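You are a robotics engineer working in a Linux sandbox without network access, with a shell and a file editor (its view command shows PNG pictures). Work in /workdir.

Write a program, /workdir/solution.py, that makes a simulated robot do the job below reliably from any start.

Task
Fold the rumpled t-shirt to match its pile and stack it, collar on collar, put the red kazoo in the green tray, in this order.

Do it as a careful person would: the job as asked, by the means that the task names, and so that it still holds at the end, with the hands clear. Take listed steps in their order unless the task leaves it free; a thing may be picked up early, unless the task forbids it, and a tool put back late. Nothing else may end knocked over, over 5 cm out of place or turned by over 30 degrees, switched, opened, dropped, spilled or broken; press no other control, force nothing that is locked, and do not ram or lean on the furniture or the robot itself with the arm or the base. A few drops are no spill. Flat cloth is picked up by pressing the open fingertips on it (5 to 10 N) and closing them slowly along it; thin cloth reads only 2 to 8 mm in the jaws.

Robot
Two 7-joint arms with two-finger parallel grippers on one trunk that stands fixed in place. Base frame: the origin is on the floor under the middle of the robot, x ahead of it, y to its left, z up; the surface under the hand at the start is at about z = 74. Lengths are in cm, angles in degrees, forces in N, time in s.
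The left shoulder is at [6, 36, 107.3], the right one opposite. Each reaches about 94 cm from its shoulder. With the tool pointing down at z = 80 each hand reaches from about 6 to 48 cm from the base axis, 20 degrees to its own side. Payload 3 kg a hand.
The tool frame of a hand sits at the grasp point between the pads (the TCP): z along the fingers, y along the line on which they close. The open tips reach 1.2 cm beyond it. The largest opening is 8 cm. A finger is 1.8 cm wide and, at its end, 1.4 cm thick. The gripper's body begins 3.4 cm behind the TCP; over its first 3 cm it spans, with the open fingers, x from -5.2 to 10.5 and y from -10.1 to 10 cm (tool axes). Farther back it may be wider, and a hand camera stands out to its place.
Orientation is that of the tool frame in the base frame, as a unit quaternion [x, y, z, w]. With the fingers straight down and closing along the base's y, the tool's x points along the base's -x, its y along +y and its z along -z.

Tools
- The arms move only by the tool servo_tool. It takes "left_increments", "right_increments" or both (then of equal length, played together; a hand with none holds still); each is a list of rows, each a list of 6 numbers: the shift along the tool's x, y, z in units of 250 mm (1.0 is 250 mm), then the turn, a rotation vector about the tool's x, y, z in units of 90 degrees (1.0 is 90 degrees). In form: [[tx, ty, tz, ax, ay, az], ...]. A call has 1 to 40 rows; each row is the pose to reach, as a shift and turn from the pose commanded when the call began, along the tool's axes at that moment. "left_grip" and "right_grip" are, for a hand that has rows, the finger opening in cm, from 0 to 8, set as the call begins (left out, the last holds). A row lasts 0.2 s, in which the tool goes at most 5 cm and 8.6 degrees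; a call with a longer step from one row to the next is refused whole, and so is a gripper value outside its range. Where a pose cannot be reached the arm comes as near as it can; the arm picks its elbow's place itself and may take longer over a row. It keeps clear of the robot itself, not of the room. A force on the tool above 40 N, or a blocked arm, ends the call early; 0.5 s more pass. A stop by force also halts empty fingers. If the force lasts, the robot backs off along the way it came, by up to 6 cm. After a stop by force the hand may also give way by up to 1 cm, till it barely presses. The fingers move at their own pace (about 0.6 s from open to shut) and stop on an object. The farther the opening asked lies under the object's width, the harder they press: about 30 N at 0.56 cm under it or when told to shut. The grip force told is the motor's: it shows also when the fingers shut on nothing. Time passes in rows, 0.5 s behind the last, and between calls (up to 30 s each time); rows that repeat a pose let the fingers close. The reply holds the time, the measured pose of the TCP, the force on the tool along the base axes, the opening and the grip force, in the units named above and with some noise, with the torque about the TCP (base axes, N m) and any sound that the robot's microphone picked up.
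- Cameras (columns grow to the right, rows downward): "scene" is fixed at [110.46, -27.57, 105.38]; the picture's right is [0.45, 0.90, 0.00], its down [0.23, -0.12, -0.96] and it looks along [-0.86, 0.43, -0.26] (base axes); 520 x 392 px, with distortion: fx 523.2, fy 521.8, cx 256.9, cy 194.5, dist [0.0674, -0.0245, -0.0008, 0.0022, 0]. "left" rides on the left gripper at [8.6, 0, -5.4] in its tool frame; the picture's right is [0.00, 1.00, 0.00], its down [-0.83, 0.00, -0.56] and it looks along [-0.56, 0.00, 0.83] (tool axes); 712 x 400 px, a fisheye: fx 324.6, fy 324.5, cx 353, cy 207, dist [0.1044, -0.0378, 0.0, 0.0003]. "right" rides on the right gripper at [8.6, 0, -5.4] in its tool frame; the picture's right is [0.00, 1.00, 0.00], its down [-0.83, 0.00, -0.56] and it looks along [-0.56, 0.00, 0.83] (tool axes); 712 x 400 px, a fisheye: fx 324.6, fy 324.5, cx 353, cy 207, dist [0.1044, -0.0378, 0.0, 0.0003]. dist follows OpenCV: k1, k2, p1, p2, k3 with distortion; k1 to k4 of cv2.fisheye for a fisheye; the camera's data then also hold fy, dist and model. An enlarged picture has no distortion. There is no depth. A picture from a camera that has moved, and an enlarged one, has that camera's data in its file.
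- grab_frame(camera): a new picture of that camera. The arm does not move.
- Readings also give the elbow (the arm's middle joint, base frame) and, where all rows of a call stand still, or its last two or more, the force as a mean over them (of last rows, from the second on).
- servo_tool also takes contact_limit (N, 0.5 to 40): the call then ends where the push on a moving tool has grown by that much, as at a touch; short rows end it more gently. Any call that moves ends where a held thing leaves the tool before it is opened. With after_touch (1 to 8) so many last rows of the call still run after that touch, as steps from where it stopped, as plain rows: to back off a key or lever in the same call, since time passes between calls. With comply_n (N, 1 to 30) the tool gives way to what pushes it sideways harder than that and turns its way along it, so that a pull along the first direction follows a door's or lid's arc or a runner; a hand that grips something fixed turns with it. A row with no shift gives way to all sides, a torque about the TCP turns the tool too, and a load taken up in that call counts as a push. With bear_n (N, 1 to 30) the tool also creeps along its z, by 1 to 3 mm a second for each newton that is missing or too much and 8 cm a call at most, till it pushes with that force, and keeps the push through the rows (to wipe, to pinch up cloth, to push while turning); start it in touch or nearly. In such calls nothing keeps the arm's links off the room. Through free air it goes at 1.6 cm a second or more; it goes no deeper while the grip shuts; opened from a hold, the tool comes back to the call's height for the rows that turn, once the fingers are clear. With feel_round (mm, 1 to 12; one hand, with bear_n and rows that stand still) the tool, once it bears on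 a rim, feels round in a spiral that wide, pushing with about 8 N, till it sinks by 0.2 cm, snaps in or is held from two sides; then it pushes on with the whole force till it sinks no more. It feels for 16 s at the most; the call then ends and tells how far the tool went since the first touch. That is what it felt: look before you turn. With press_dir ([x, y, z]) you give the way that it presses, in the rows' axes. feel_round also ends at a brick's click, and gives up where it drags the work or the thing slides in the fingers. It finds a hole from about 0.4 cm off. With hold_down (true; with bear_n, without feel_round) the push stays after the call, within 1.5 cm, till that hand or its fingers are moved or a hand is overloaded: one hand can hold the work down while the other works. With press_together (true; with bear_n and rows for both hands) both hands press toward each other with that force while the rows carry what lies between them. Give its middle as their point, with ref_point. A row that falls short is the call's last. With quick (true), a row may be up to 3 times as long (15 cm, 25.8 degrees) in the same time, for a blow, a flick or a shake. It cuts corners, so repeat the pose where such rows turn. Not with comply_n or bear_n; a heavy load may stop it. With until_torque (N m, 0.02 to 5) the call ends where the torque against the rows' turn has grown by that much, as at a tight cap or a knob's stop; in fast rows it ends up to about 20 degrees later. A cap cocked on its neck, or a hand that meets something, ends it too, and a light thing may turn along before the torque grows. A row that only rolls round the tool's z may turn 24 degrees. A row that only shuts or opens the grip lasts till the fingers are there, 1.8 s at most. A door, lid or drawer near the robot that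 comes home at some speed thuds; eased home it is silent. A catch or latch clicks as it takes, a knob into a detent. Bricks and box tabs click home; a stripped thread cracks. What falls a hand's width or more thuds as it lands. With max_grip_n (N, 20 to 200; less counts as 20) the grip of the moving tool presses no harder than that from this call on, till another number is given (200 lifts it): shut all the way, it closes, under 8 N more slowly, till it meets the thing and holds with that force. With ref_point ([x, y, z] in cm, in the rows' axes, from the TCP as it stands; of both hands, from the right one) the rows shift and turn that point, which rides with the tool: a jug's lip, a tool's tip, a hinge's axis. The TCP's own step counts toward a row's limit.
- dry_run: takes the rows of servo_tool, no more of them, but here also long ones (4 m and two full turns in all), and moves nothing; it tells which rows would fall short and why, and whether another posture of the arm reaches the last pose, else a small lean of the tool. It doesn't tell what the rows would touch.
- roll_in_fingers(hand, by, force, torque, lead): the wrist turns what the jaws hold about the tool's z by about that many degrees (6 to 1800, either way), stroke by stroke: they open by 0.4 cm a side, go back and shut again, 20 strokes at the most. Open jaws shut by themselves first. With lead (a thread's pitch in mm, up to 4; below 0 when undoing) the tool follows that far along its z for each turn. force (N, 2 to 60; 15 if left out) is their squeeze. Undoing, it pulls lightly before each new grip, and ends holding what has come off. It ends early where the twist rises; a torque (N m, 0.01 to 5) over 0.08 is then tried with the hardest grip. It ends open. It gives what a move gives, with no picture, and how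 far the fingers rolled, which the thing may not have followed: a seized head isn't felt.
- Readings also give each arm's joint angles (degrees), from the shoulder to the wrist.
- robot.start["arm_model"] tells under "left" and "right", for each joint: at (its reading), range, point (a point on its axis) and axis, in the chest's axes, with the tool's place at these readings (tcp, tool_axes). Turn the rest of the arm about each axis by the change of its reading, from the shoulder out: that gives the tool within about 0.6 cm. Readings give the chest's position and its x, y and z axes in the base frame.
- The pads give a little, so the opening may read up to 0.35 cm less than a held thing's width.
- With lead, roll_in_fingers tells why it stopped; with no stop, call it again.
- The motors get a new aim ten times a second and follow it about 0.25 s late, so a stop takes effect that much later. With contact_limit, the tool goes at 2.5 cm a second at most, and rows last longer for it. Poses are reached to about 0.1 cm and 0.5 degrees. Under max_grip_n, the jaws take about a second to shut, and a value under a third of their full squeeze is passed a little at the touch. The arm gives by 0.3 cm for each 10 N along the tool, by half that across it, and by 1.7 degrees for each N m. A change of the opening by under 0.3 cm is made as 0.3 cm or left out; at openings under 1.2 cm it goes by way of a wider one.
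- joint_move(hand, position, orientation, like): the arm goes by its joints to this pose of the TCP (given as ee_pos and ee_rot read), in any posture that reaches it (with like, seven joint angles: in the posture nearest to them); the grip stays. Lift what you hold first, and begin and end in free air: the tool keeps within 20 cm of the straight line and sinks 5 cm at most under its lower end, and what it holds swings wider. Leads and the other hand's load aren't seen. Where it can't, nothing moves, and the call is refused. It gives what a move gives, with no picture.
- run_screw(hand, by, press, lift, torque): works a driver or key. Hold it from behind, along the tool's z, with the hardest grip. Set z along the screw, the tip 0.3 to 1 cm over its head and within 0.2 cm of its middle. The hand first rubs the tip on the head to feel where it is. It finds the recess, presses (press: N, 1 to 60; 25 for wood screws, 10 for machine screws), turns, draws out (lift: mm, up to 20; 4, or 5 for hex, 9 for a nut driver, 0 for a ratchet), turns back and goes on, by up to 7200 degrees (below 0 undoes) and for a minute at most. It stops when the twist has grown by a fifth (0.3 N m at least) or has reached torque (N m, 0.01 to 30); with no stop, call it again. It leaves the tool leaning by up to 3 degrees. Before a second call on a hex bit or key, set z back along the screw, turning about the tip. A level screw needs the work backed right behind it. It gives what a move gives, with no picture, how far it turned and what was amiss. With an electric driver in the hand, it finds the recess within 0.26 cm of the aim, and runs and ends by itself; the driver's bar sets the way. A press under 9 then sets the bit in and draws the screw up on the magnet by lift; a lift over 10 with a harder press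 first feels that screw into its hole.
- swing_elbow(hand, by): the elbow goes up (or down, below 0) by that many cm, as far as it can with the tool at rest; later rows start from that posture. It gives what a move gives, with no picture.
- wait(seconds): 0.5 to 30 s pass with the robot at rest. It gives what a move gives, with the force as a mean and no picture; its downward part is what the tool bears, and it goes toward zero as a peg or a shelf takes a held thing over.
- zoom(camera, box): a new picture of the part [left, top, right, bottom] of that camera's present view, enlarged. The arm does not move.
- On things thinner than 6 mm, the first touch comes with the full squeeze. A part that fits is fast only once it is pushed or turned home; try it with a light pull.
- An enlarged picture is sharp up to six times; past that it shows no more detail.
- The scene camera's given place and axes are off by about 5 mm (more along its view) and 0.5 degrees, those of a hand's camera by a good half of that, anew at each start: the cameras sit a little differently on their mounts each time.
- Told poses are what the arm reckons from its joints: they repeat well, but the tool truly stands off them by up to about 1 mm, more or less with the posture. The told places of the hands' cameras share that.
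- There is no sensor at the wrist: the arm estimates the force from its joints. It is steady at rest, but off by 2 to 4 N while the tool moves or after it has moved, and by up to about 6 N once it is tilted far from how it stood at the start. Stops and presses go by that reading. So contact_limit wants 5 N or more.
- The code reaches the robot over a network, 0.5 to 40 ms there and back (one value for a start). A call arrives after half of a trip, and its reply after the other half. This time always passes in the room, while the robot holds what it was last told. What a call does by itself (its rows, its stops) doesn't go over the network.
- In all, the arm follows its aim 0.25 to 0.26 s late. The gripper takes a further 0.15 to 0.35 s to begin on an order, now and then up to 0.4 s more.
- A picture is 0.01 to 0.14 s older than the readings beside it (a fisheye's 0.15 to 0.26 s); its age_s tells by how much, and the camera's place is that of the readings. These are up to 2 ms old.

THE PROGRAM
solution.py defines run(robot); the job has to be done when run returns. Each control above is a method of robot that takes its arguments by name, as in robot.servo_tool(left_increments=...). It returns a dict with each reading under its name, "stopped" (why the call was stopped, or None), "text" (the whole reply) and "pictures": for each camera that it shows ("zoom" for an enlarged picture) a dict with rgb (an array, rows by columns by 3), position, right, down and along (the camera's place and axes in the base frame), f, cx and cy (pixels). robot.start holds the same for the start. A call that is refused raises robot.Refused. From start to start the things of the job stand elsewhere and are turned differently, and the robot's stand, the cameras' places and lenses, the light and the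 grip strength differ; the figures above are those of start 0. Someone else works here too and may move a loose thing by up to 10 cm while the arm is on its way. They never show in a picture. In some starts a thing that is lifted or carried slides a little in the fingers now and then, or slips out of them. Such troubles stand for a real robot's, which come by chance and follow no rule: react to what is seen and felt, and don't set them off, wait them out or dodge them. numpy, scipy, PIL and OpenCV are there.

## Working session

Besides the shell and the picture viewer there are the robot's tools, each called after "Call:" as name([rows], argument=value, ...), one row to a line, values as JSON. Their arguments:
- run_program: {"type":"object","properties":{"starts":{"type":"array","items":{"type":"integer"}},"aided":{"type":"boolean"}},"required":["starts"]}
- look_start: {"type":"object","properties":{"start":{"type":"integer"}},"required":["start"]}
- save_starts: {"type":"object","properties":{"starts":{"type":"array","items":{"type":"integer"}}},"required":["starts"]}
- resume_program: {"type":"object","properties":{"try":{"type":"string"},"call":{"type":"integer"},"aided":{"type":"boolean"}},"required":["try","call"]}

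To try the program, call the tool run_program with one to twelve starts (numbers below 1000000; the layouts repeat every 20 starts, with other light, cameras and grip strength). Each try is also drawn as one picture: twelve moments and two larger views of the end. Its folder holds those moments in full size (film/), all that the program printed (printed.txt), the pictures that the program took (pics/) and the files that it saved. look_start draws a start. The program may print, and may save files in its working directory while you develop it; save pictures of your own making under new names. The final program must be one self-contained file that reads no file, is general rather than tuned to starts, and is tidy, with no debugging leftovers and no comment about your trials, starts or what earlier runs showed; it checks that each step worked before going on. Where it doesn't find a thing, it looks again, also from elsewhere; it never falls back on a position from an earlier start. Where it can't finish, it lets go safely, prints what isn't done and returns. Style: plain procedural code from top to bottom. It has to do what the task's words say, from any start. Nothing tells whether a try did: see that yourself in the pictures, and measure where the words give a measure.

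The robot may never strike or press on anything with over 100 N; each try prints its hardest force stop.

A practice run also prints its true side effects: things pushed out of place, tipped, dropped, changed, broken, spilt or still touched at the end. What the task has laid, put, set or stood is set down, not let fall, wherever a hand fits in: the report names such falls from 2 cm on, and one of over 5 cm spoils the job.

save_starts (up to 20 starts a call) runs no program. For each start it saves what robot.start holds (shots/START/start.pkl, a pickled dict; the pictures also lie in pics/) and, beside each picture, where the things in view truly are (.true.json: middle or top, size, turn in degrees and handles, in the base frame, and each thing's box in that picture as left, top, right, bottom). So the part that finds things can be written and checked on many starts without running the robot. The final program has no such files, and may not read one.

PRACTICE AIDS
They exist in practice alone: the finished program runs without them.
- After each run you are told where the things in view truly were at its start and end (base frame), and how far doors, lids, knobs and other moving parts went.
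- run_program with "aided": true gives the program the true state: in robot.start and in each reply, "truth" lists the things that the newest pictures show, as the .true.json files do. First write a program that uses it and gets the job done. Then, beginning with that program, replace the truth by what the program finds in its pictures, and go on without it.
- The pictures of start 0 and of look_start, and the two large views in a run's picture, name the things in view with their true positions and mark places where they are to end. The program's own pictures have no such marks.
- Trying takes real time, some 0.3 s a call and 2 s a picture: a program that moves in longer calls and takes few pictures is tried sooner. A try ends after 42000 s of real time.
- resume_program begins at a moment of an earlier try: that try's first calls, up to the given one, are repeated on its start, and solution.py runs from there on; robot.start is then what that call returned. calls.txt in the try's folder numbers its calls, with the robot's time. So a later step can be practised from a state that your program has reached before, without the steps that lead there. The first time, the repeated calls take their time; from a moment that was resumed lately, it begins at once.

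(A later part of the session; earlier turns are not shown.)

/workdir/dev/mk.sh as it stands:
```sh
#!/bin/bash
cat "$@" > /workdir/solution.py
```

View /workdir/dev/t.png

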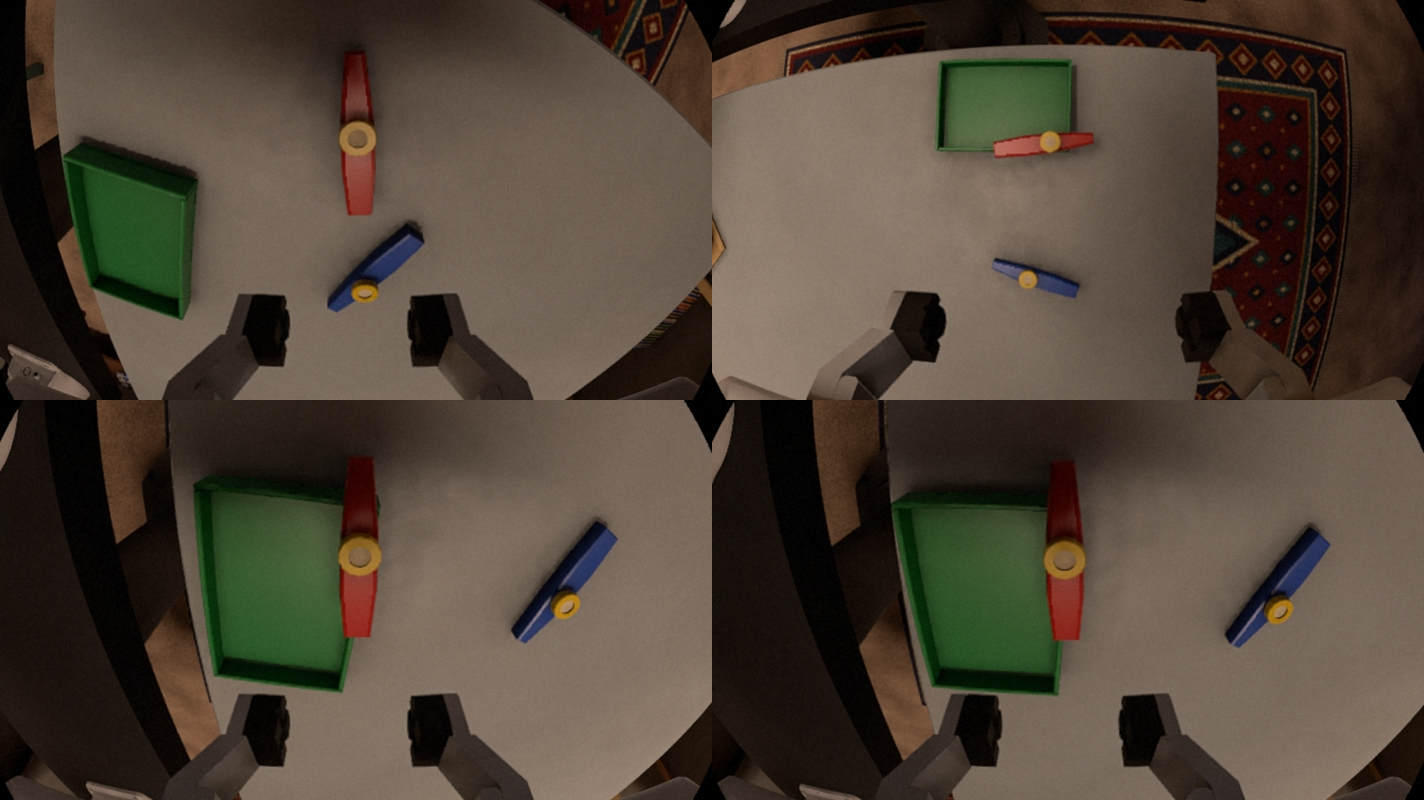

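```bash
cd /workdir; ls; wc -l src/*; cat src/mk.sh; cat src/a_base.py
```

```text
dev
old
pics
runs
shots
solution.py
src
start0
  315 src/a_base.py
  126 src/b_table.py
  174 src/c_shirt.py
  363 src/d_cloth.py
  198 src/d_fold.py
  174 src/d_stack.py
   94 src/e_kazoo.py
   33 src/f_run.py
   49 src/hook.py
    4 src/mk.sh
    2 src/mkx.sh
   33 src/probe.py
  113 src/x0.py
  115 src/x1.py
   50 src/x2.py
    9 src/xr.py
 1852 total
#!/bin/bash
# mk.sh dev : with the log hook; mk.sh : the final file
cd /workdir/src; F="a_base.py b_table.py c_shirt.py d_cloth.py d_fold.py d_stack.py e_kazoo.py f_run.py"
if [ "$1" = dev ]; then cat $F $2 hook.py > ../solution.py; else cat $F | grep -v -E '^\s*note\(|# dev$' > ../solution.py; fi
"""Fold the rumpled t-shirt, stack it on its pile, then put the red kazoo in the green tray.

Lengths are in cm and angles in degrees, in the base frame. A hand's pose is
[x, y, z, yaw, lean_x, lean_y]: with yaw 0 the fingers close along y, and the lean
is the level direction in which they point, as long as their angle from the vertical.
"""
from contextlib import suppress
from itertools import islice, product

import cv2
import numpy as np
from scipy.interpolate import interp1d
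from scipy.ndimage import gaussian_filter1d
from scipy.spatial import cKDTree
from scipy.spatial.transform import Rotation

TABLE = 74.0
HANDS = ("left", "right")
SIDE = {"left": 1, "right": -1}
SHOULDER = {"left": np.array([6, 36, 107.3]), "right": np.array([6, -36, 107.3])}
DOWN = Rotation.from_quat([0, 1, 0, 0])
NEAREST, REACH = 23.0, 68.0  # from the shoulder to the wrist

# Maps of the table have x down the rows and y along the columns.
CELL = 0.2
CORNER = np.array([12.0, -104.0])
GRID = np.stack(np.meshgrid(np.arange(450), np.arange(820), indexing="ij"), -1) * CELL + CORNER

now = {}  # the robot, its last reply, the poses it was sent to and what is known of the table


class Failed(Exception):
    """A step cannot be finished."""


# ---------------------------------------------------------------- geometry

def unit(angle):
    return np.array([np.cos(np.radians(angle)), np.sin(np.radians(angle))])


def heading(vector):
    return np.degrees(np.arctan2(vector[1], vector[0]))


def wrap(angle, period=360):
    return (angle + period / 2) % period - period / 2


def length(vector):
    return np.linalg.norm(vector, axis=-1)


def across(vector):
    return np.array([-vector[1], vector[0]])


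def turned(points, angle):
    return np.asarray(points, float) @ np.array([unit(angle), across(unit(angle))])


def frame(pose):
    lean = Rotation.from_rotvec([pose[5], -pose[4], 0], degrees=True)
    return lean * Rotation.from_euler("z", pose[3], degrees=True) * DOWN


def rectangle(middle, angle, long, wide):
    return middle + turned(np.array([[1, 1], [1, -1], [-1, -1], [-1, 1]]) * [long / 2, wide / 2], angle)


def lattice(first, last, wide):
    """Points at most 5 cm apart over a band that runs along x."""
    return np.array(list(product(np.linspace(first, last, int((last - first) / 5) + 2),
                                 np.linspace(-wide / 2, wide / 2, int(wide / 5) + 2))))


def mirrored(point, origin, normal):
    return point - 2 * ((point - origin) @ normal) * normal


def wrist_distance(hand, pose, shifts=np.zeros(2)):
    """How far the wrist is from the shoulder in this pose, or with the pose shifted over the table."""
    angle = np.radians(length(pose[4:]))
    fingers = np.append(np.radians(pose[4:]) * np.sinc(angle / np.pi), -np.cos(angle))
    arm = pose[:3] + shifts @ np.eye(2, 3) - 20.7 * fingers - SHOULDER[hand]
    along = arm @ fingers
    return np.hypot(along, np.sqrt(np.maximum(length(arm) ** 2 - along ** 2, 0)) - 8.8)


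def in_reach(hand, pose, farthest=REACH):
    """The pose, leaning away from the shoulder or toward it as much as it takes to get there."""
    pose = np.array(pose, float)
    outward = unit(heading(pose[:3] - SHOULDER[hand]))
    while wrist_distance(hand, pose) > farthest and pose[4:] @ outward < 45:
        pose[4:] += outward
    while wrist_distance(hand, pose) < NEAREST and pose[4:] @ outward > -45:
        pose[4:] -= outward
    return pose


def pose_at(hand, place, z, yaw, lean=(0, 0)):
    return in_reach(hand, [*place, z, yaw, *lean])


def middle_yaw(hand, place):
    """The yaw in the middle of the wrist's range, which goes 164 degrees either way."""
    return heading(place - SHOULDER[hand][:2]) - 45 * SIDE[hand]


def easy_yaw(hand, place, yaw, period=180):
    """Of the yaws that close the fingers alike, the one nearest to the middle of the wrist's range."""
    return middle_yaw(hand, place) + wrap(yaw - middle_yaw(hand, place), period)


# ---------------------------------------------------------------- moving

def measured(hand, near_yaw):
    rotation = Rotation.from_quat(now["reply"][hand + "_ee_rot"])
    fingers = rotation.apply([0, 0, 1])
    lean = unit(heading(fingers)) * np.degrees(np.arccos(np.clip(-fingers[2], -1, 1)))
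    spin = frame([0, 0, 0, near_yaw, *lean]).inv() * rotation
    yaw = near_yaw - spin.as_rotvec(degrees=True)[2]
    return np.concatenate([now["reply"][hand + "_ee_pos"], [yaw], lean])


def gap(hand):
    return now["reply"][hand + "_finger_gap"]


def increments(paths):
    """The rows for the robot that take each hand from where it is through its poses."""
    orders = {}
    for hand, poses in paths.items():
        back = frame(now[hand]).inv()
        orders[hand + "_increments"] = [
            [*back.apply(pose[:3] - now[hand][:3]) / 25, *(back * frame(pose)).as_rotvec(degrees=True) / 90]
            for pose in poses]
    return orders


def reachable(paths):
    return "short" not in now["robot"].dry_run(**increments(paths))["text"]


def rows_along(paths, steps):
    """The hands' poses, row by row, on the straight ways between their way points."""
    rows = [np.array([now[hand] for hand in paths])]
    for goals, step in zip(zip(*paths.values()), steps):
        line = np.linspace(rows[-1], goals, 13)
        line[1:] = [[in_reach(hand, pose, REACH + 2) for hand, pose in zip(paths, poses)] for poses in line[1:]]
        legs = np.diff(line, axis=0)
        effort = np.maximum(length(legs[..., :3]) / step, length(legs[..., 3:]) / (20 if step > 5 else 7.6))
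        total = np.append(0, np.cumsum(effort.max(1) + 1e-6))
        count = max(1, int(np.ceil(total[-1] - 0.01)))
        rows += list(interp1d(total, line, axis=0)(np.linspace(0, total[-1], count + 1)[1:]))
    return np.array(rows[1:])


def move(paths, steps, grip=None, pressing=False, **options):
    """Take each hand through its way points, at so many cm a row; tell whether they got there."""
    steps = np.broadcast_to(steps, len(next(iter(paths.values()))))
    rows = rows_along(paths, steps)
    if max(steps) > 5:
        options["quick"] = True
    if grip is not None:
        options.update({hand + "_grip": grip for hand in paths})
    while len(rows):
        part = rows[:40]
        now["reply"] = now["robot"].servo_tool(**increments(dict(zip(paths, part.swapaxes(0, 1)))), **options)
        errors = np.array([[measured(hand, pose[3]) - pose for hand, pose in zip(paths, row)] for row in part])
        misses = np.maximum(length(errors[..., :3]), length(errors[..., 3:]) / 3.5)
        last = np.flatnonzero(misses.max(1) <= max(misses.max(1).min(), 1.5))[-1]
        for hand, pose, error, miss in zip(paths, part[last], errors[last], misses[last]):
            exact = last == len(part) - 1 and not now["reply"]["stopped"] and miss < (1.0 if pressing else 0.35)
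            now[hand] = pose if exact else pose + error
        if now["reply"]["stopped"] or misses[last].max() > 1.5:
            return False
        rows = rows_along({hand: rows[last + 1:, index] for index, hand in enumerate(paths)},
                          [9 if max(steps) > 5 else 4.9] * len(rows))
    return True


def raised(hand, by):
    return now[hand] + [0, 0, by, 0, 0, 0]


def rest_pose(hand):
    return pose_at(hand, [40, 38 * SIDE[hand]], 108, -30 * SIDE[hand])


def way_to(hand, goal):
    """Way points that go up and away from the trunk first, and rest at the goal."""
    return [np.maximum(now[hand], [38, -np.inf, TABLE + 16, *now[hand][3:]])] + [goal] * 3


def travel(goals, grip=8):
    """Take empty hands to their goals; by their joints where the way is barred or the arm has become twisted."""
    if not move({hand: way_to(hand, goal) for hand, goal in goals.items()}, 9, grip=grip):
        for hand, goal in goals.items():
            move({hand: way_to(hand, goal)}, 9)
    for hand, goal in goals.items():
        short = length(now[hand] - goal) > 4 and now[hand][2] > TABLE + 12
        twisted = abs(now["reply"][hand + "_joint angles"][2]) > 50 and now[hand][2] > TABLE + 25
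        if short or twisted:
            with suppress(now["robot"].Refused):
                now["reply"] = now["robot"].joint_move(
                    hand=hand, position=goal[:3].tolist(), orientation=frame(goal).as_quat().tolist(),
                    like=list(now["robot"].start[hand + "_joint angles"]))
                now[hand] = measured(hand, goal[3])
        if length(now[hand][:3] - goal[:3]) > 20:
            raise Failed(f"the {hand} arm is blocked")


# ---------------------------------------------------------------- seeing

def project(picture, points):
    offset = np.asarray(points, np.float32) - np.float32(picture["position"])
    x, y, z = (offset @ np.float32(picture[axis]) for axis in ("right", "down", "along"))
    if picture.get("model") == "fisheye":
        radius = np.hypot(x, y) + 1e-6
        angle = np.arctan2(radius, z)
        scale = angle * np.polyval([*picture["dist"][::-1], 1], angle ** 2) / radius
        scale = np.where(angle < 1.2, scale, 1e4)
    else:
        scale = 1 / np.maximum(z, 1e-3)
    return np.stack([picture["f"] * x * scale + picture["cx"],
                     picture.get("fy", picture["f"]) * y * scale + picture["cy"]], -1).astype(np.float32)


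def from_above(picture, z, grid=GRID):
    """The picture as a map of the level plane at z, with the grey table's colour as 1."""
    pixels = picture["rgb"][::4, ::4].reshape(-1, 3).astype(np.float32)
    grey = pixels[(pixels.min(1) > 0.62 * pixels.max(1)) & (pixels.max(1) > 45)]
    white = np.median(grey, 0) if len(grey) else np.float32([110] * 3)
    image = cv2.GaussianBlur(picture["rgb"].astype(np.float32), (0, 0), 0.6) / white
    spots = project(picture, np.dstack([grid, np.full(grid.shape[:2], z)]))
    return cv2.remap(image, spots, None, cv2.INTER_LINEAR)


def coloured(image, name):
    red, green, blue = np.moveaxis(image, -1, 0)
    warm = (green - blue) / np.maximum(red - blue, 1e-3)  # 0 is red, 1 is yellow
    if name == "orange":
        return (red > 0.2) & (warm > 0.26) & (green < 0.69 * red) & (blue < 0.42 * red)
    if name == "red":
        return (red > 0.3) & (abs(warm) < 0.24) & (np.maximum(green, blue) < 0.68 * red)
    if name == "green":
        return (green > 0.15) & (np.maximum(red, blue) < 0.85 * green)
    if name == "blue":
        return (blue > 0.25) & (np.maximum(red, green) < 0.76 * blue)
    return (image.min(-1) > 0.75 * image.max(-1)) & (image.min(-1) > 0.4)


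def grown(mask, by):
    """The mask widened by so many cm, or narrowed if that is negative."""
    if by < 0:
        return ~grown(~mask, -by)
    return cv2.distanceTransform((~mask).astype(np.uint8), cv2.DIST_L2, 5) * CELL <= by


def patches(mask, least):
    """The mask's patches of at least so many square cm, largest first and with their holes filled."""
    contours = cv2.findContours(mask.astype(np.uint8), cv2.RETR_EXTERNAL, cv2.CHAIN_APPROX_NONE)[0]
    contours = [contour for contour in contours if cv2.contourArea(contour) * CELL ** 2 >= least]
    contours.sort(key=cv2.contourArea, reverse=True)
    return [cv2.drawContours(np.zeros(mask.shape, np.uint8), [contour], -1, 1, -1) > 0 for contour in contours]


def polygon(points):
    cells = np.round((np.asarray(points) - CORNER)[:, ::-1] / CELL).astype(np.int32)
    return cv2.fillPoly(np.zeros(GRID.shape[:2], np.uint8), [cells], 1) > 0


def hull(points):
    return cv2.convexHull(np.float32(points))[:, 0]


def at(image, points):
    cells = np.round((np.asarray(points) - CORNER) / CELL).astype(int)
    cells = np.clip(cells, 0, np.array(image.shape[:2]) - 1)
    return image[cells[..., 0], cells[..., 1]]


def box(mask):
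    """Middle, length, width and long direction of the smallest rectangle round a patch."""
    middle, (first, second), angle = cv2.minAreaRect(np.float32(GRID[mask]))
    return np.array(middle), max(first, second), min(first, second), angle + 90 * (second > first)


def view_pose(hand, place, height, yaw=0, lean=28):
    """Where the hand holds its camera so high over a place, or as little aslant as its reach allows."""
    for slant in range(0, 41, 2):
        pose = np.concatenate([[0, 0, 0, yaw], (slant - lean) * unit(yaw)])
        up, back = height * unit(slant)
        pose[:3] = np.append(place - back * unit(yaw), TABLE + up) - frame(pose).apply([8.6, 0, -5.4])
        if wrist_distance(hand, pose) < REACH:
            break
    return pose


def snap(hand, region=None):
    """A picture from this hand's camera, enlarged to the given points if there are any."""
    if region is None:
        return now["robot"].grab_frame(camera=hand)["pictures"][hand]
    pose, lens = now[hand], now["robot"].start["pictures"][hand]
    axes = frame(pose).apply([[8.6, 0, -5.4], [0, 1, 0], [-0.83, 0, -0.56], [-0.56, 0, 0.83]])
    camera = dict(lens, position=pose[:3] + axes[0], right=axes[1], down=axes[2], along=axes[3])
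    spots = project(camera, np.column_stack([region, np.full(len(region), TABLE)]))
    limits = np.clip([spots.min(0), spots.max(0)], 0, lens["rgb"].shape[1::-1])
    return now["robot"].zoom(camera=hand, box=[int(value) for value in limits.ravel()])["pictures"]["zoom"]


def look(hand, place, height, yaw=0):
    travel({hand: view_pose(hand, place, height, yaw)})
    return snap(hand)
```

```bash
cd /workdir; cat src/b_table.py
```

```text
# ---------------------------------------------------------------- the table

def table_top(picture, image):
    """The rectangle round the grey top, leaving out the part of the picture that shows the fingers."""
    spots = (project(picture, np.dstack([GRID, np.full(GRID.shape[:2], TABLE)]))
             - [picture["cx"], picture["cy"]]) / picture["f"]
    fingers = (spots[..., 1] > 0.22) & (abs(spots[..., 0]) > 0.27)
    grey = patches(grown(coloured(image, "grey") & ~fingers, -1.0), 500)
    if not grey:
        return np.zeros_like(fingers)
    return grown(polygon(cv2.boxPoints(cv2.minAreaRect(np.float32(GRID[grey[0]])))), 0.6)


def things_of(image, colour):
    """The patches that may be the green tray or a kazoo, joined across small gaps such as a kazoo's cap."""
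    mask = coloured(image, colour) & grown(now["table"], -1.0)
    for shirt in patches(grown(coloured(image, "orange") & now["table"], 0.4), 60):
        mask &= ~grown(shirt, 0.4)
    solid = grown(grown(mask, -0.25), 0.45) & mask
    found = patches(grown(grown(solid, 2.5), -2.45) | solid, 6)
    if colour == "green":
        return [polygon(hull(GRID[patch])) for patch in found if box(patch)[2] > 6]
    return [patch for patch in found if 6 < box(patch)[1] < 16 and box(patch)[2] < 6]


def squareness(mask):
    _, long, wide, _ = box(mask)
    return mask.sum() * CELL ** 2 / (long * wide)


def white_label(picture, z, region):
    """Where the white middle of the print lies on the plane at z, or None."""
    image = from_above(picture, z)
    dark = grown(grown((image[..., 0] < 0.6 * np.median(image[region, 0])) & region, 0.4), -0.4)
    for disc in patches(dark, 14):
        label = grown(polygon(hull(GRID[disc])), -0.8) & (image[..., 2] > 0.55)
        if label.sum() * CELL ** 2 > 0.8:
            return GRID[label].mean(0)
    return None


def read_print(picture, z, region):
    """The print's middle and the direction from its lettering up to the collar, or None."""
    label = white_label(picture, z, region)
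    if label is None:
        return None
    text = np.array([[x, y] for x in np.arange(-6.7, -4.6, 0.25) for y in np.arange(-4.5, 4.6, 0.25)])
    angles = np.arange(-180, 180)
    shade = from_above(picture, z, label + np.array([turned(text, angle) for angle in angles]))[..., 0].mean(1)
    return label, angles[gaussian_filter1d(shade, 4, mode="wrap").argmin()]


def survey():
    """Find the table, the pile, the rumpled shirt and the things to keep clear of."""
    for place in ([47, -15], [54, -34], [47, 4], [60, -20]):
        travel({"left": rest_pose("left"), "right": view_pose("right", place, 62, lean=22)})
        picture = snap("right")
        image = from_above(picture, TABLE)
        now["table"] = table_top(picture, image)
        shirts = sorted(patches(coloured(image, "orange") & now["table"], 150), key=squareness)
        things = [things_of(image, colour) for colour in ("green", "red", "blue")]
        if len(shirts) >= 2 and things[0] and things[1]:
            now["things"] = grown(np.any(sum(things, []), 0), 0.3)
            return picture, shirts
    raise Failed("the shirt, its pile, the kazoo and the tray were not all found")


def pile_height(first, second, region):
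    """The height at which two pictures agree on the place of the top shirt's print, or None."""
    spots = [white_label(picture, TABLE, region) for picture in (first, second)]
    if spots[0] is None or spots[1] is None:
        return None
    slopes = [(spot - picture["position"][:2]) / (picture["position"][2] - TABLE)
              for spot, picture in zip(spots, (first, second))]
    change = slopes[0] - slopes[1]
    return TABLE + (spots[0] - spots[1]) @ change / (change @ change)


def note_room():
    """Map how far each place lies from the pile, from the pile or any other thing, and inside the table's edge."""
    for name, free in (("off pile", ~now["board"]), ("room", ~(now["board"] | now["things"])), ("inside", now["table"])):
        ins, outs = (cv2.distanceTransform(side.astype(np.uint8), cv2.DIST_L2, 5) for side in (free, ~free))
        now[name] = (ins - outs) * CELL


def note_things(picture):
    """Keep clear of the tray and the kazoos also where they have been moved to."""
    image = from_above(picture, TABLE + 1)
    for colour in ("green", "red", "blue"):
        for patch in things_of(image, colour)[:1]:
            if (patch & ~grown(now["things"], 1.5)).sum() * CELL ** 2 > 4:
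                now["things"] |= patch
                note("  MOVED", colour, GRID[patch].mean(0))
                note_room()


def read_pile(picture, top, near):
    """Note the top shirt's place, size and collar direction; tell whether it was seen."""
    mask = coloured(from_above(picture, top - 1), "orange") & now["table"]
    found = [patch for patch in patches(grown(grown(mask, -2), 2.1) & mask, 250) if squareness(patch) > 0.85]
    if not found:
        return False
    patch = min(found, key=lambda patch: length(GRID[patch].mean(0) - near))
    middle, long, wide, angle = box(patch)
    printed = read_print(picture, top, patch)
    if printed is None or length(middle - near) > 14:
        return False
    angle = printed[1] + wrap(angle - printed[1], 90)
    now["pile"] = {"middle": middle, "angle": angle, "long": long, "wide": wide, "top": top, "label": printed[0]}
    now["board"] = polygon(rectangle(middle, angle, long + 3, wide + 3))
    note_room()
    return True


def find_pile(overview, shirts):
    """Measure the pile, which is the squarest of the orange patches unless a closer look shows otherwise."""
    for shift, height, index in (([0, 0], 38, -1), ([0, 12], 44, -1), ([0, 0], 38, 0), ([-3, -4], 34, -1)):
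        near = GRID[shirts[index]].mean(0)
        picture = look("right", near + shift, height)
        top = pile_height(overview, picture, grown(shirts[index], 3))
        if top is not None and TABLE + 3 < top < TABLE + 12 and read_pile(picture, top, near):
            now["shirt"] = GRID[shirts[-1 - index]].mean(0)
            return
    raise Failed("the pile could not be measured")
```

```bash
cd /workdir; cat src/c_shirt.py
```

```text
# ---------------------------------------------------------------- the shirt in a picture

# Half of the flat shirt: across from its middle, and up from its hem.
HEM, CUFF, COLLAR, PRINT = np.array([[14.6, 0], [24.3, 30.2], [0, 41.5], [0, 29.7]])
EDGE = [[0, 0], HEM, [14.8, 23.8], [18.6, 22.4], CUFF, [13.7, 37.6], [6.3, 41.5], [3.5, 40.6], [0, 40.3]]
SEAMS = [[[0, 1.1], [14, 1.1]], [[17.9, 23.2], [23.2, 30.5]],
         [[14.6, 24.2], [12.6, 27.5], [11.9, 31.5], [12.4, 35], [13.4, 37.2]],
         [[6, 40.3], [3.3, 39], [0, 38.6]]]
STRIP = np.array([[7.5, 38.6], [-7.5, 38.6], [7.5, -2], [-7.5, -2]])  # the half fold's pinches and their goals
OUTLINE = np.vstack([EDGE, np.array(EDGE)[-2:0:-1] * [-1, 1]])


def samples(lines):
    """Points 1.5 cm apart along lines on both halves of the shirt, and the normals there."""
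    points, normals = [], []
    for line in lines:
        for start, end in zip(np.array(line[:-1], float), np.array(line[1:], float)):
            count = max(1, round(length(end - start) / 1.5))
            points += [start + (end - start) * (k + 0.5) / count for k in range(count)]
            normals += [-across(end - start) / length(end - start)] * count
    return [np.vstack([half, np.array(half) * [-1, 1]]) for half in (points, normals)]


def contour_of(mask):
    """The points round a patch and the outward normals there."""
    contour = max(cv2.findContours(mask.astype(np.uint8), cv2.RETR_EXTERNAL, cv2.CHAIN_APPROX_NONE)[0], key=len)
    points = contour[:, 0, ::-1] * CELL + CORNER
    tangents = gaussian_filter1d(points, 4, axis=0, order=1, mode="wrap")
    normals = tangents[:, ::-1] * [1, -1] / np.maximum(length(tangents), 1e-6)[:, None]
    if (normals * (points - points.mean(0))).sum() < 0:
        normals = -normals
    return points, normals


def dark_lines(picture, mask, z):
    """Points on the thin dark lines of stitching and creases, and the normals there."""
    low, high = GRID[mask].min(0), GRID[mask].max(0)
    grid = np.stack(np.meshgrid(*(np.arange(a, b, 0.1) for a, b in zip(low, high)), indexing="ij"), -1)
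    image = from_above(picture, z, grid)
    shade = cv2.GaussianBlur(np.log(image[..., 0] + 0.05), (0, 0), 1.1)
    xx, xy, yy = (cv2.Sobel(shade, -1, columns, 2 - columns) for columns in range(3))
    ridge = (xx + yy) / 2 + np.hypot((xx - yy) / 2, xy)
    cloth = at(grown(mask, -0.5), grid) & (cv2.blur(image[..., 0], (9, 9)) > 0.68 * np.median(image[at(mask, grid), 0]))
    lines = cloth & (ridge > max(0.05, 3.2 * np.percentile(ridge[cloth], 70)))
    angles = np.arctan2(2 * xy[lines], (xx - yy)[lines])[::2] / 2
    if len(angles) == 0:
        return CORNER[None], np.eye(2)[:1]
    return grid[lines][::2], np.column_stack([np.cos(angles), np.sin(angles)])


def placed(fit, points):
    """Points of the flat shirt, where a fit puts them on the table."""
    return np.asarray(points, float) @ fit[:2] + fit[2]


def doubled(normals):
    """Normals with their angles doubled, so that opposite ones become equal."""
    return np.column_stack([normals[:, 0] ** 2 - normals[:, 1] ** 2, 2 * normals[:, 0] * normals[:, 1]])


def rough_fits(mask, features, label):
    """The few places and turns at which the flat shirt's edges and seams meet the most of what is seen."""
    middle = GRID[mask].mean(0)
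    cells = np.stack(np.meshgrid(*[np.arange(-56, 57)] * 2, indexing="ij"), -1) + middle
    near = []
    for (points, normals), period in zip(features, (360, 180)):
        maps = []
        for angle in range(0, 360, 15):
            chosen = points[abs(wrap(heading(normals.T) - angle, period)) < 20]
            empty = np.ones(cells.shape[:2], np.uint8)
            empty[tuple(np.clip(np.round(chosen - middle).astype(int) + 56, 0, 112).T)] = 0
            maps.append(np.exp(-np.minimum(cv2.distanceTransform(empty, cv2.DIST_L2, 3), 9) ** 2 / 3.5))
        near.append(maps)
    covered = at(mask, cells).astype(np.float32)
    printed = np.zeros_like(covered) if label is None else np.exp(-length(cells - label) ** 2 / 12)
    body = np.array([[u, v] for u in range(-12, 13, 6) for v in range(3, 40, 6)])
    found = []
    for angle in range(0, 360, 6):
        terms = [(covered, point, 0.5) for point in body] + [(printed, PRINT, 20)]
        for maps, (points, normals), weight in zip(near, PATTERN, (1.0, 0.7)):
            bins = np.round((heading(normals.T) + angle) / 15).astype(int) % 24
            terms += [(maps[index], point, weight) for index, point in zip(bins, points)]
        offsets = np.round(turned([term[1] - [0, 22] for term in terms], angle)).astype(int) + 31
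        score = sum(weight * image[i:i + 51, j:j + 51] for (image, _, weight), (i, j) in zip(terms, offsets))
        shift = np.array(np.unravel_index(score.argmax(), score.shape)) - 25
        found.append((score.max(), angle, middle + shift - turned([0, 22], angle)))
    fits = []
    for _, angle, origin in sorted(found, key=lambda item: -item[0]):
        if all(abs(wrap(angle - heading(fit[0]))) > 15 for fit in fits) and len(fits) < 4:
            fits.append(np.vstack([turned(np.eye(2), angle), origin]))
    return fits


def refined(fit, features, pattern):
    """The fit drawn onto the nearest like edges and seams, with a little stretch; and how well each point meets."""
    trees = [cKDTree(np.column_stack([points, 4 * kind(normals)]))
             for (points, normals), kind in zip(features, (np.asarray, lambda n: doubled(n) / 2))]
    for reach in (2.5, 2.5, 2, 2, 1.5, 1.5, 1.2, 1.2):
        rows, goals, meets = [], [], []
        for tree, (points, normals), kind in zip(trees, pattern, (np.asarray, lambda n: doubled(n) / 2)):
            normals = normals @ fit[:2]
            distance, index = tree.query(np.column_stack([placed(fit, points), 4 * kind(normals)]))
            meets.append(np.exp(-(distance / reach) ** 2 / 2))
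            weighted = normals * np.sqrt(meets[-1])[:, None]
            rows.append(np.column_stack([points[:, :1] * weighted, points[:, 1:] * weighted, weighted]))
            goals.append((tree.data[index, :2] * weighted).sum(1))
        rigid = turned(np.eye(2), heading(fit[0] - across(fit[1]))).ravel()
        rows += [25 * np.eye(6)[:4], 0.1 * np.eye(6)[4:]]
        goals += [25 * rigid, 0.1 * fit[2]]
        fit = np.linalg.lstsq(np.vstack(rows), np.concatenate(goals), rcond=None)[0].reshape(3, 2)
    return fit, meets


PATTERN = [samples([EDGE]), samples(SEAMS)]


def read_shirt(picture, mask):
    """Fit the flat shirt to what is seen of it, and tell whether its front is up."""
    z = TABLE + 0.4
    features = [contour_of(mask), dark_lines(picture, mask, z)]
    label = white_label(picture, z, mask)
    best = None
    for fit in rough_fits(mask, features, label):
        fit, meets = refined(fit, features, PATTERN)
        flat = polygon(placed(fit, OUTLINE))
        overlap = (flat & mask).sum() / (flat | mask).sum()
        score = meets[0].sum() + 0.7 * meets[1].sum() + 30 * overlap
        if label is not None:
            score += 20 * np.exp(-length(placed(fit, PRINT) - label) ** 2 / 12)
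        if best is None or score > best["score"]:
            best = {"fit": fit, "score": score, "overlap": overlap, "meets": meets}
    image = from_above(picture, z)
    chest = mask & (length(GRID - placed(best["fit"], PRINT - [0, 1.5])) < 7)
    ink = grown(grown(chest & (image[..., 0] < 0.55 * np.median(image[mask, 0])), -0.25), 0.25)
    return dict(best, mask=mask, features=features, front=ink.sum() * CELL ** 2 > 6)


def shirt_mask(picture, near):
    """The orange patch near a place, apart from what the pile covers in this picture."""
    pile, eye = now["pile"], picture["position"]
    foot = rectangle(pile["middle"], pile["angle"], pile["long"] + 2, pile["wide"] + 2)
    top = eye[:2] + (foot - eye[:2]) * (eye[2] - TABLE) / (eye[2] - pile["top"])
    mask = coloured(from_above(picture, TABLE + 0.4), "orange") & grown(now["table"], 3)
    mask = grown(grown(mask & ~polygon(hull(np.vstack([foot, top]))), -0.3), 0.3)
    found = patches(grown(grown(mask, 0.5), -0.5) | mask, 25)
    if not found:
        return None
    return max(found, key=lambda patch: patch.sum() / (1 + (length(GRID[patch].mean(0) - near) / 20) ** 2))


def see_shirt(size=31, height=62):
    """Look down on the whole shirt with the right hand, with the left one out of the way."""
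    best = None
    elsewhere = [[48, -15], [56, -40], [48, 10], [68, -15]]
    for _ in range(5):
        near = np.array(now["shirt"], float)
        travel({"left": rest_pose("left"), "right": view_pose("right", near, height, lean=22)})
        picture = snap("right", rectangle(near, 0, 2 * size, 2 * size))
        mask = shirt_mask(picture, near)
        if mask is None:
            now["shirt"], size, height = (elsewhere or [near]).pop(0), 40, 62
            continue
        best = picture, mask
        low, high = GRID[mask].min(0), GRID[mask].max(0)
        now["shirt"] = (low + high) / 2
        if (abs(np.array([low, high]) - near) < [min(size, 0.47 * height) - 1, size - 1]).all() or size > 33:
            break
        size, height = max(size + 2, 31), 62
    if best is None:
        raise Failed("the shirt was not found")
    note_things(best[0])
    return best
```

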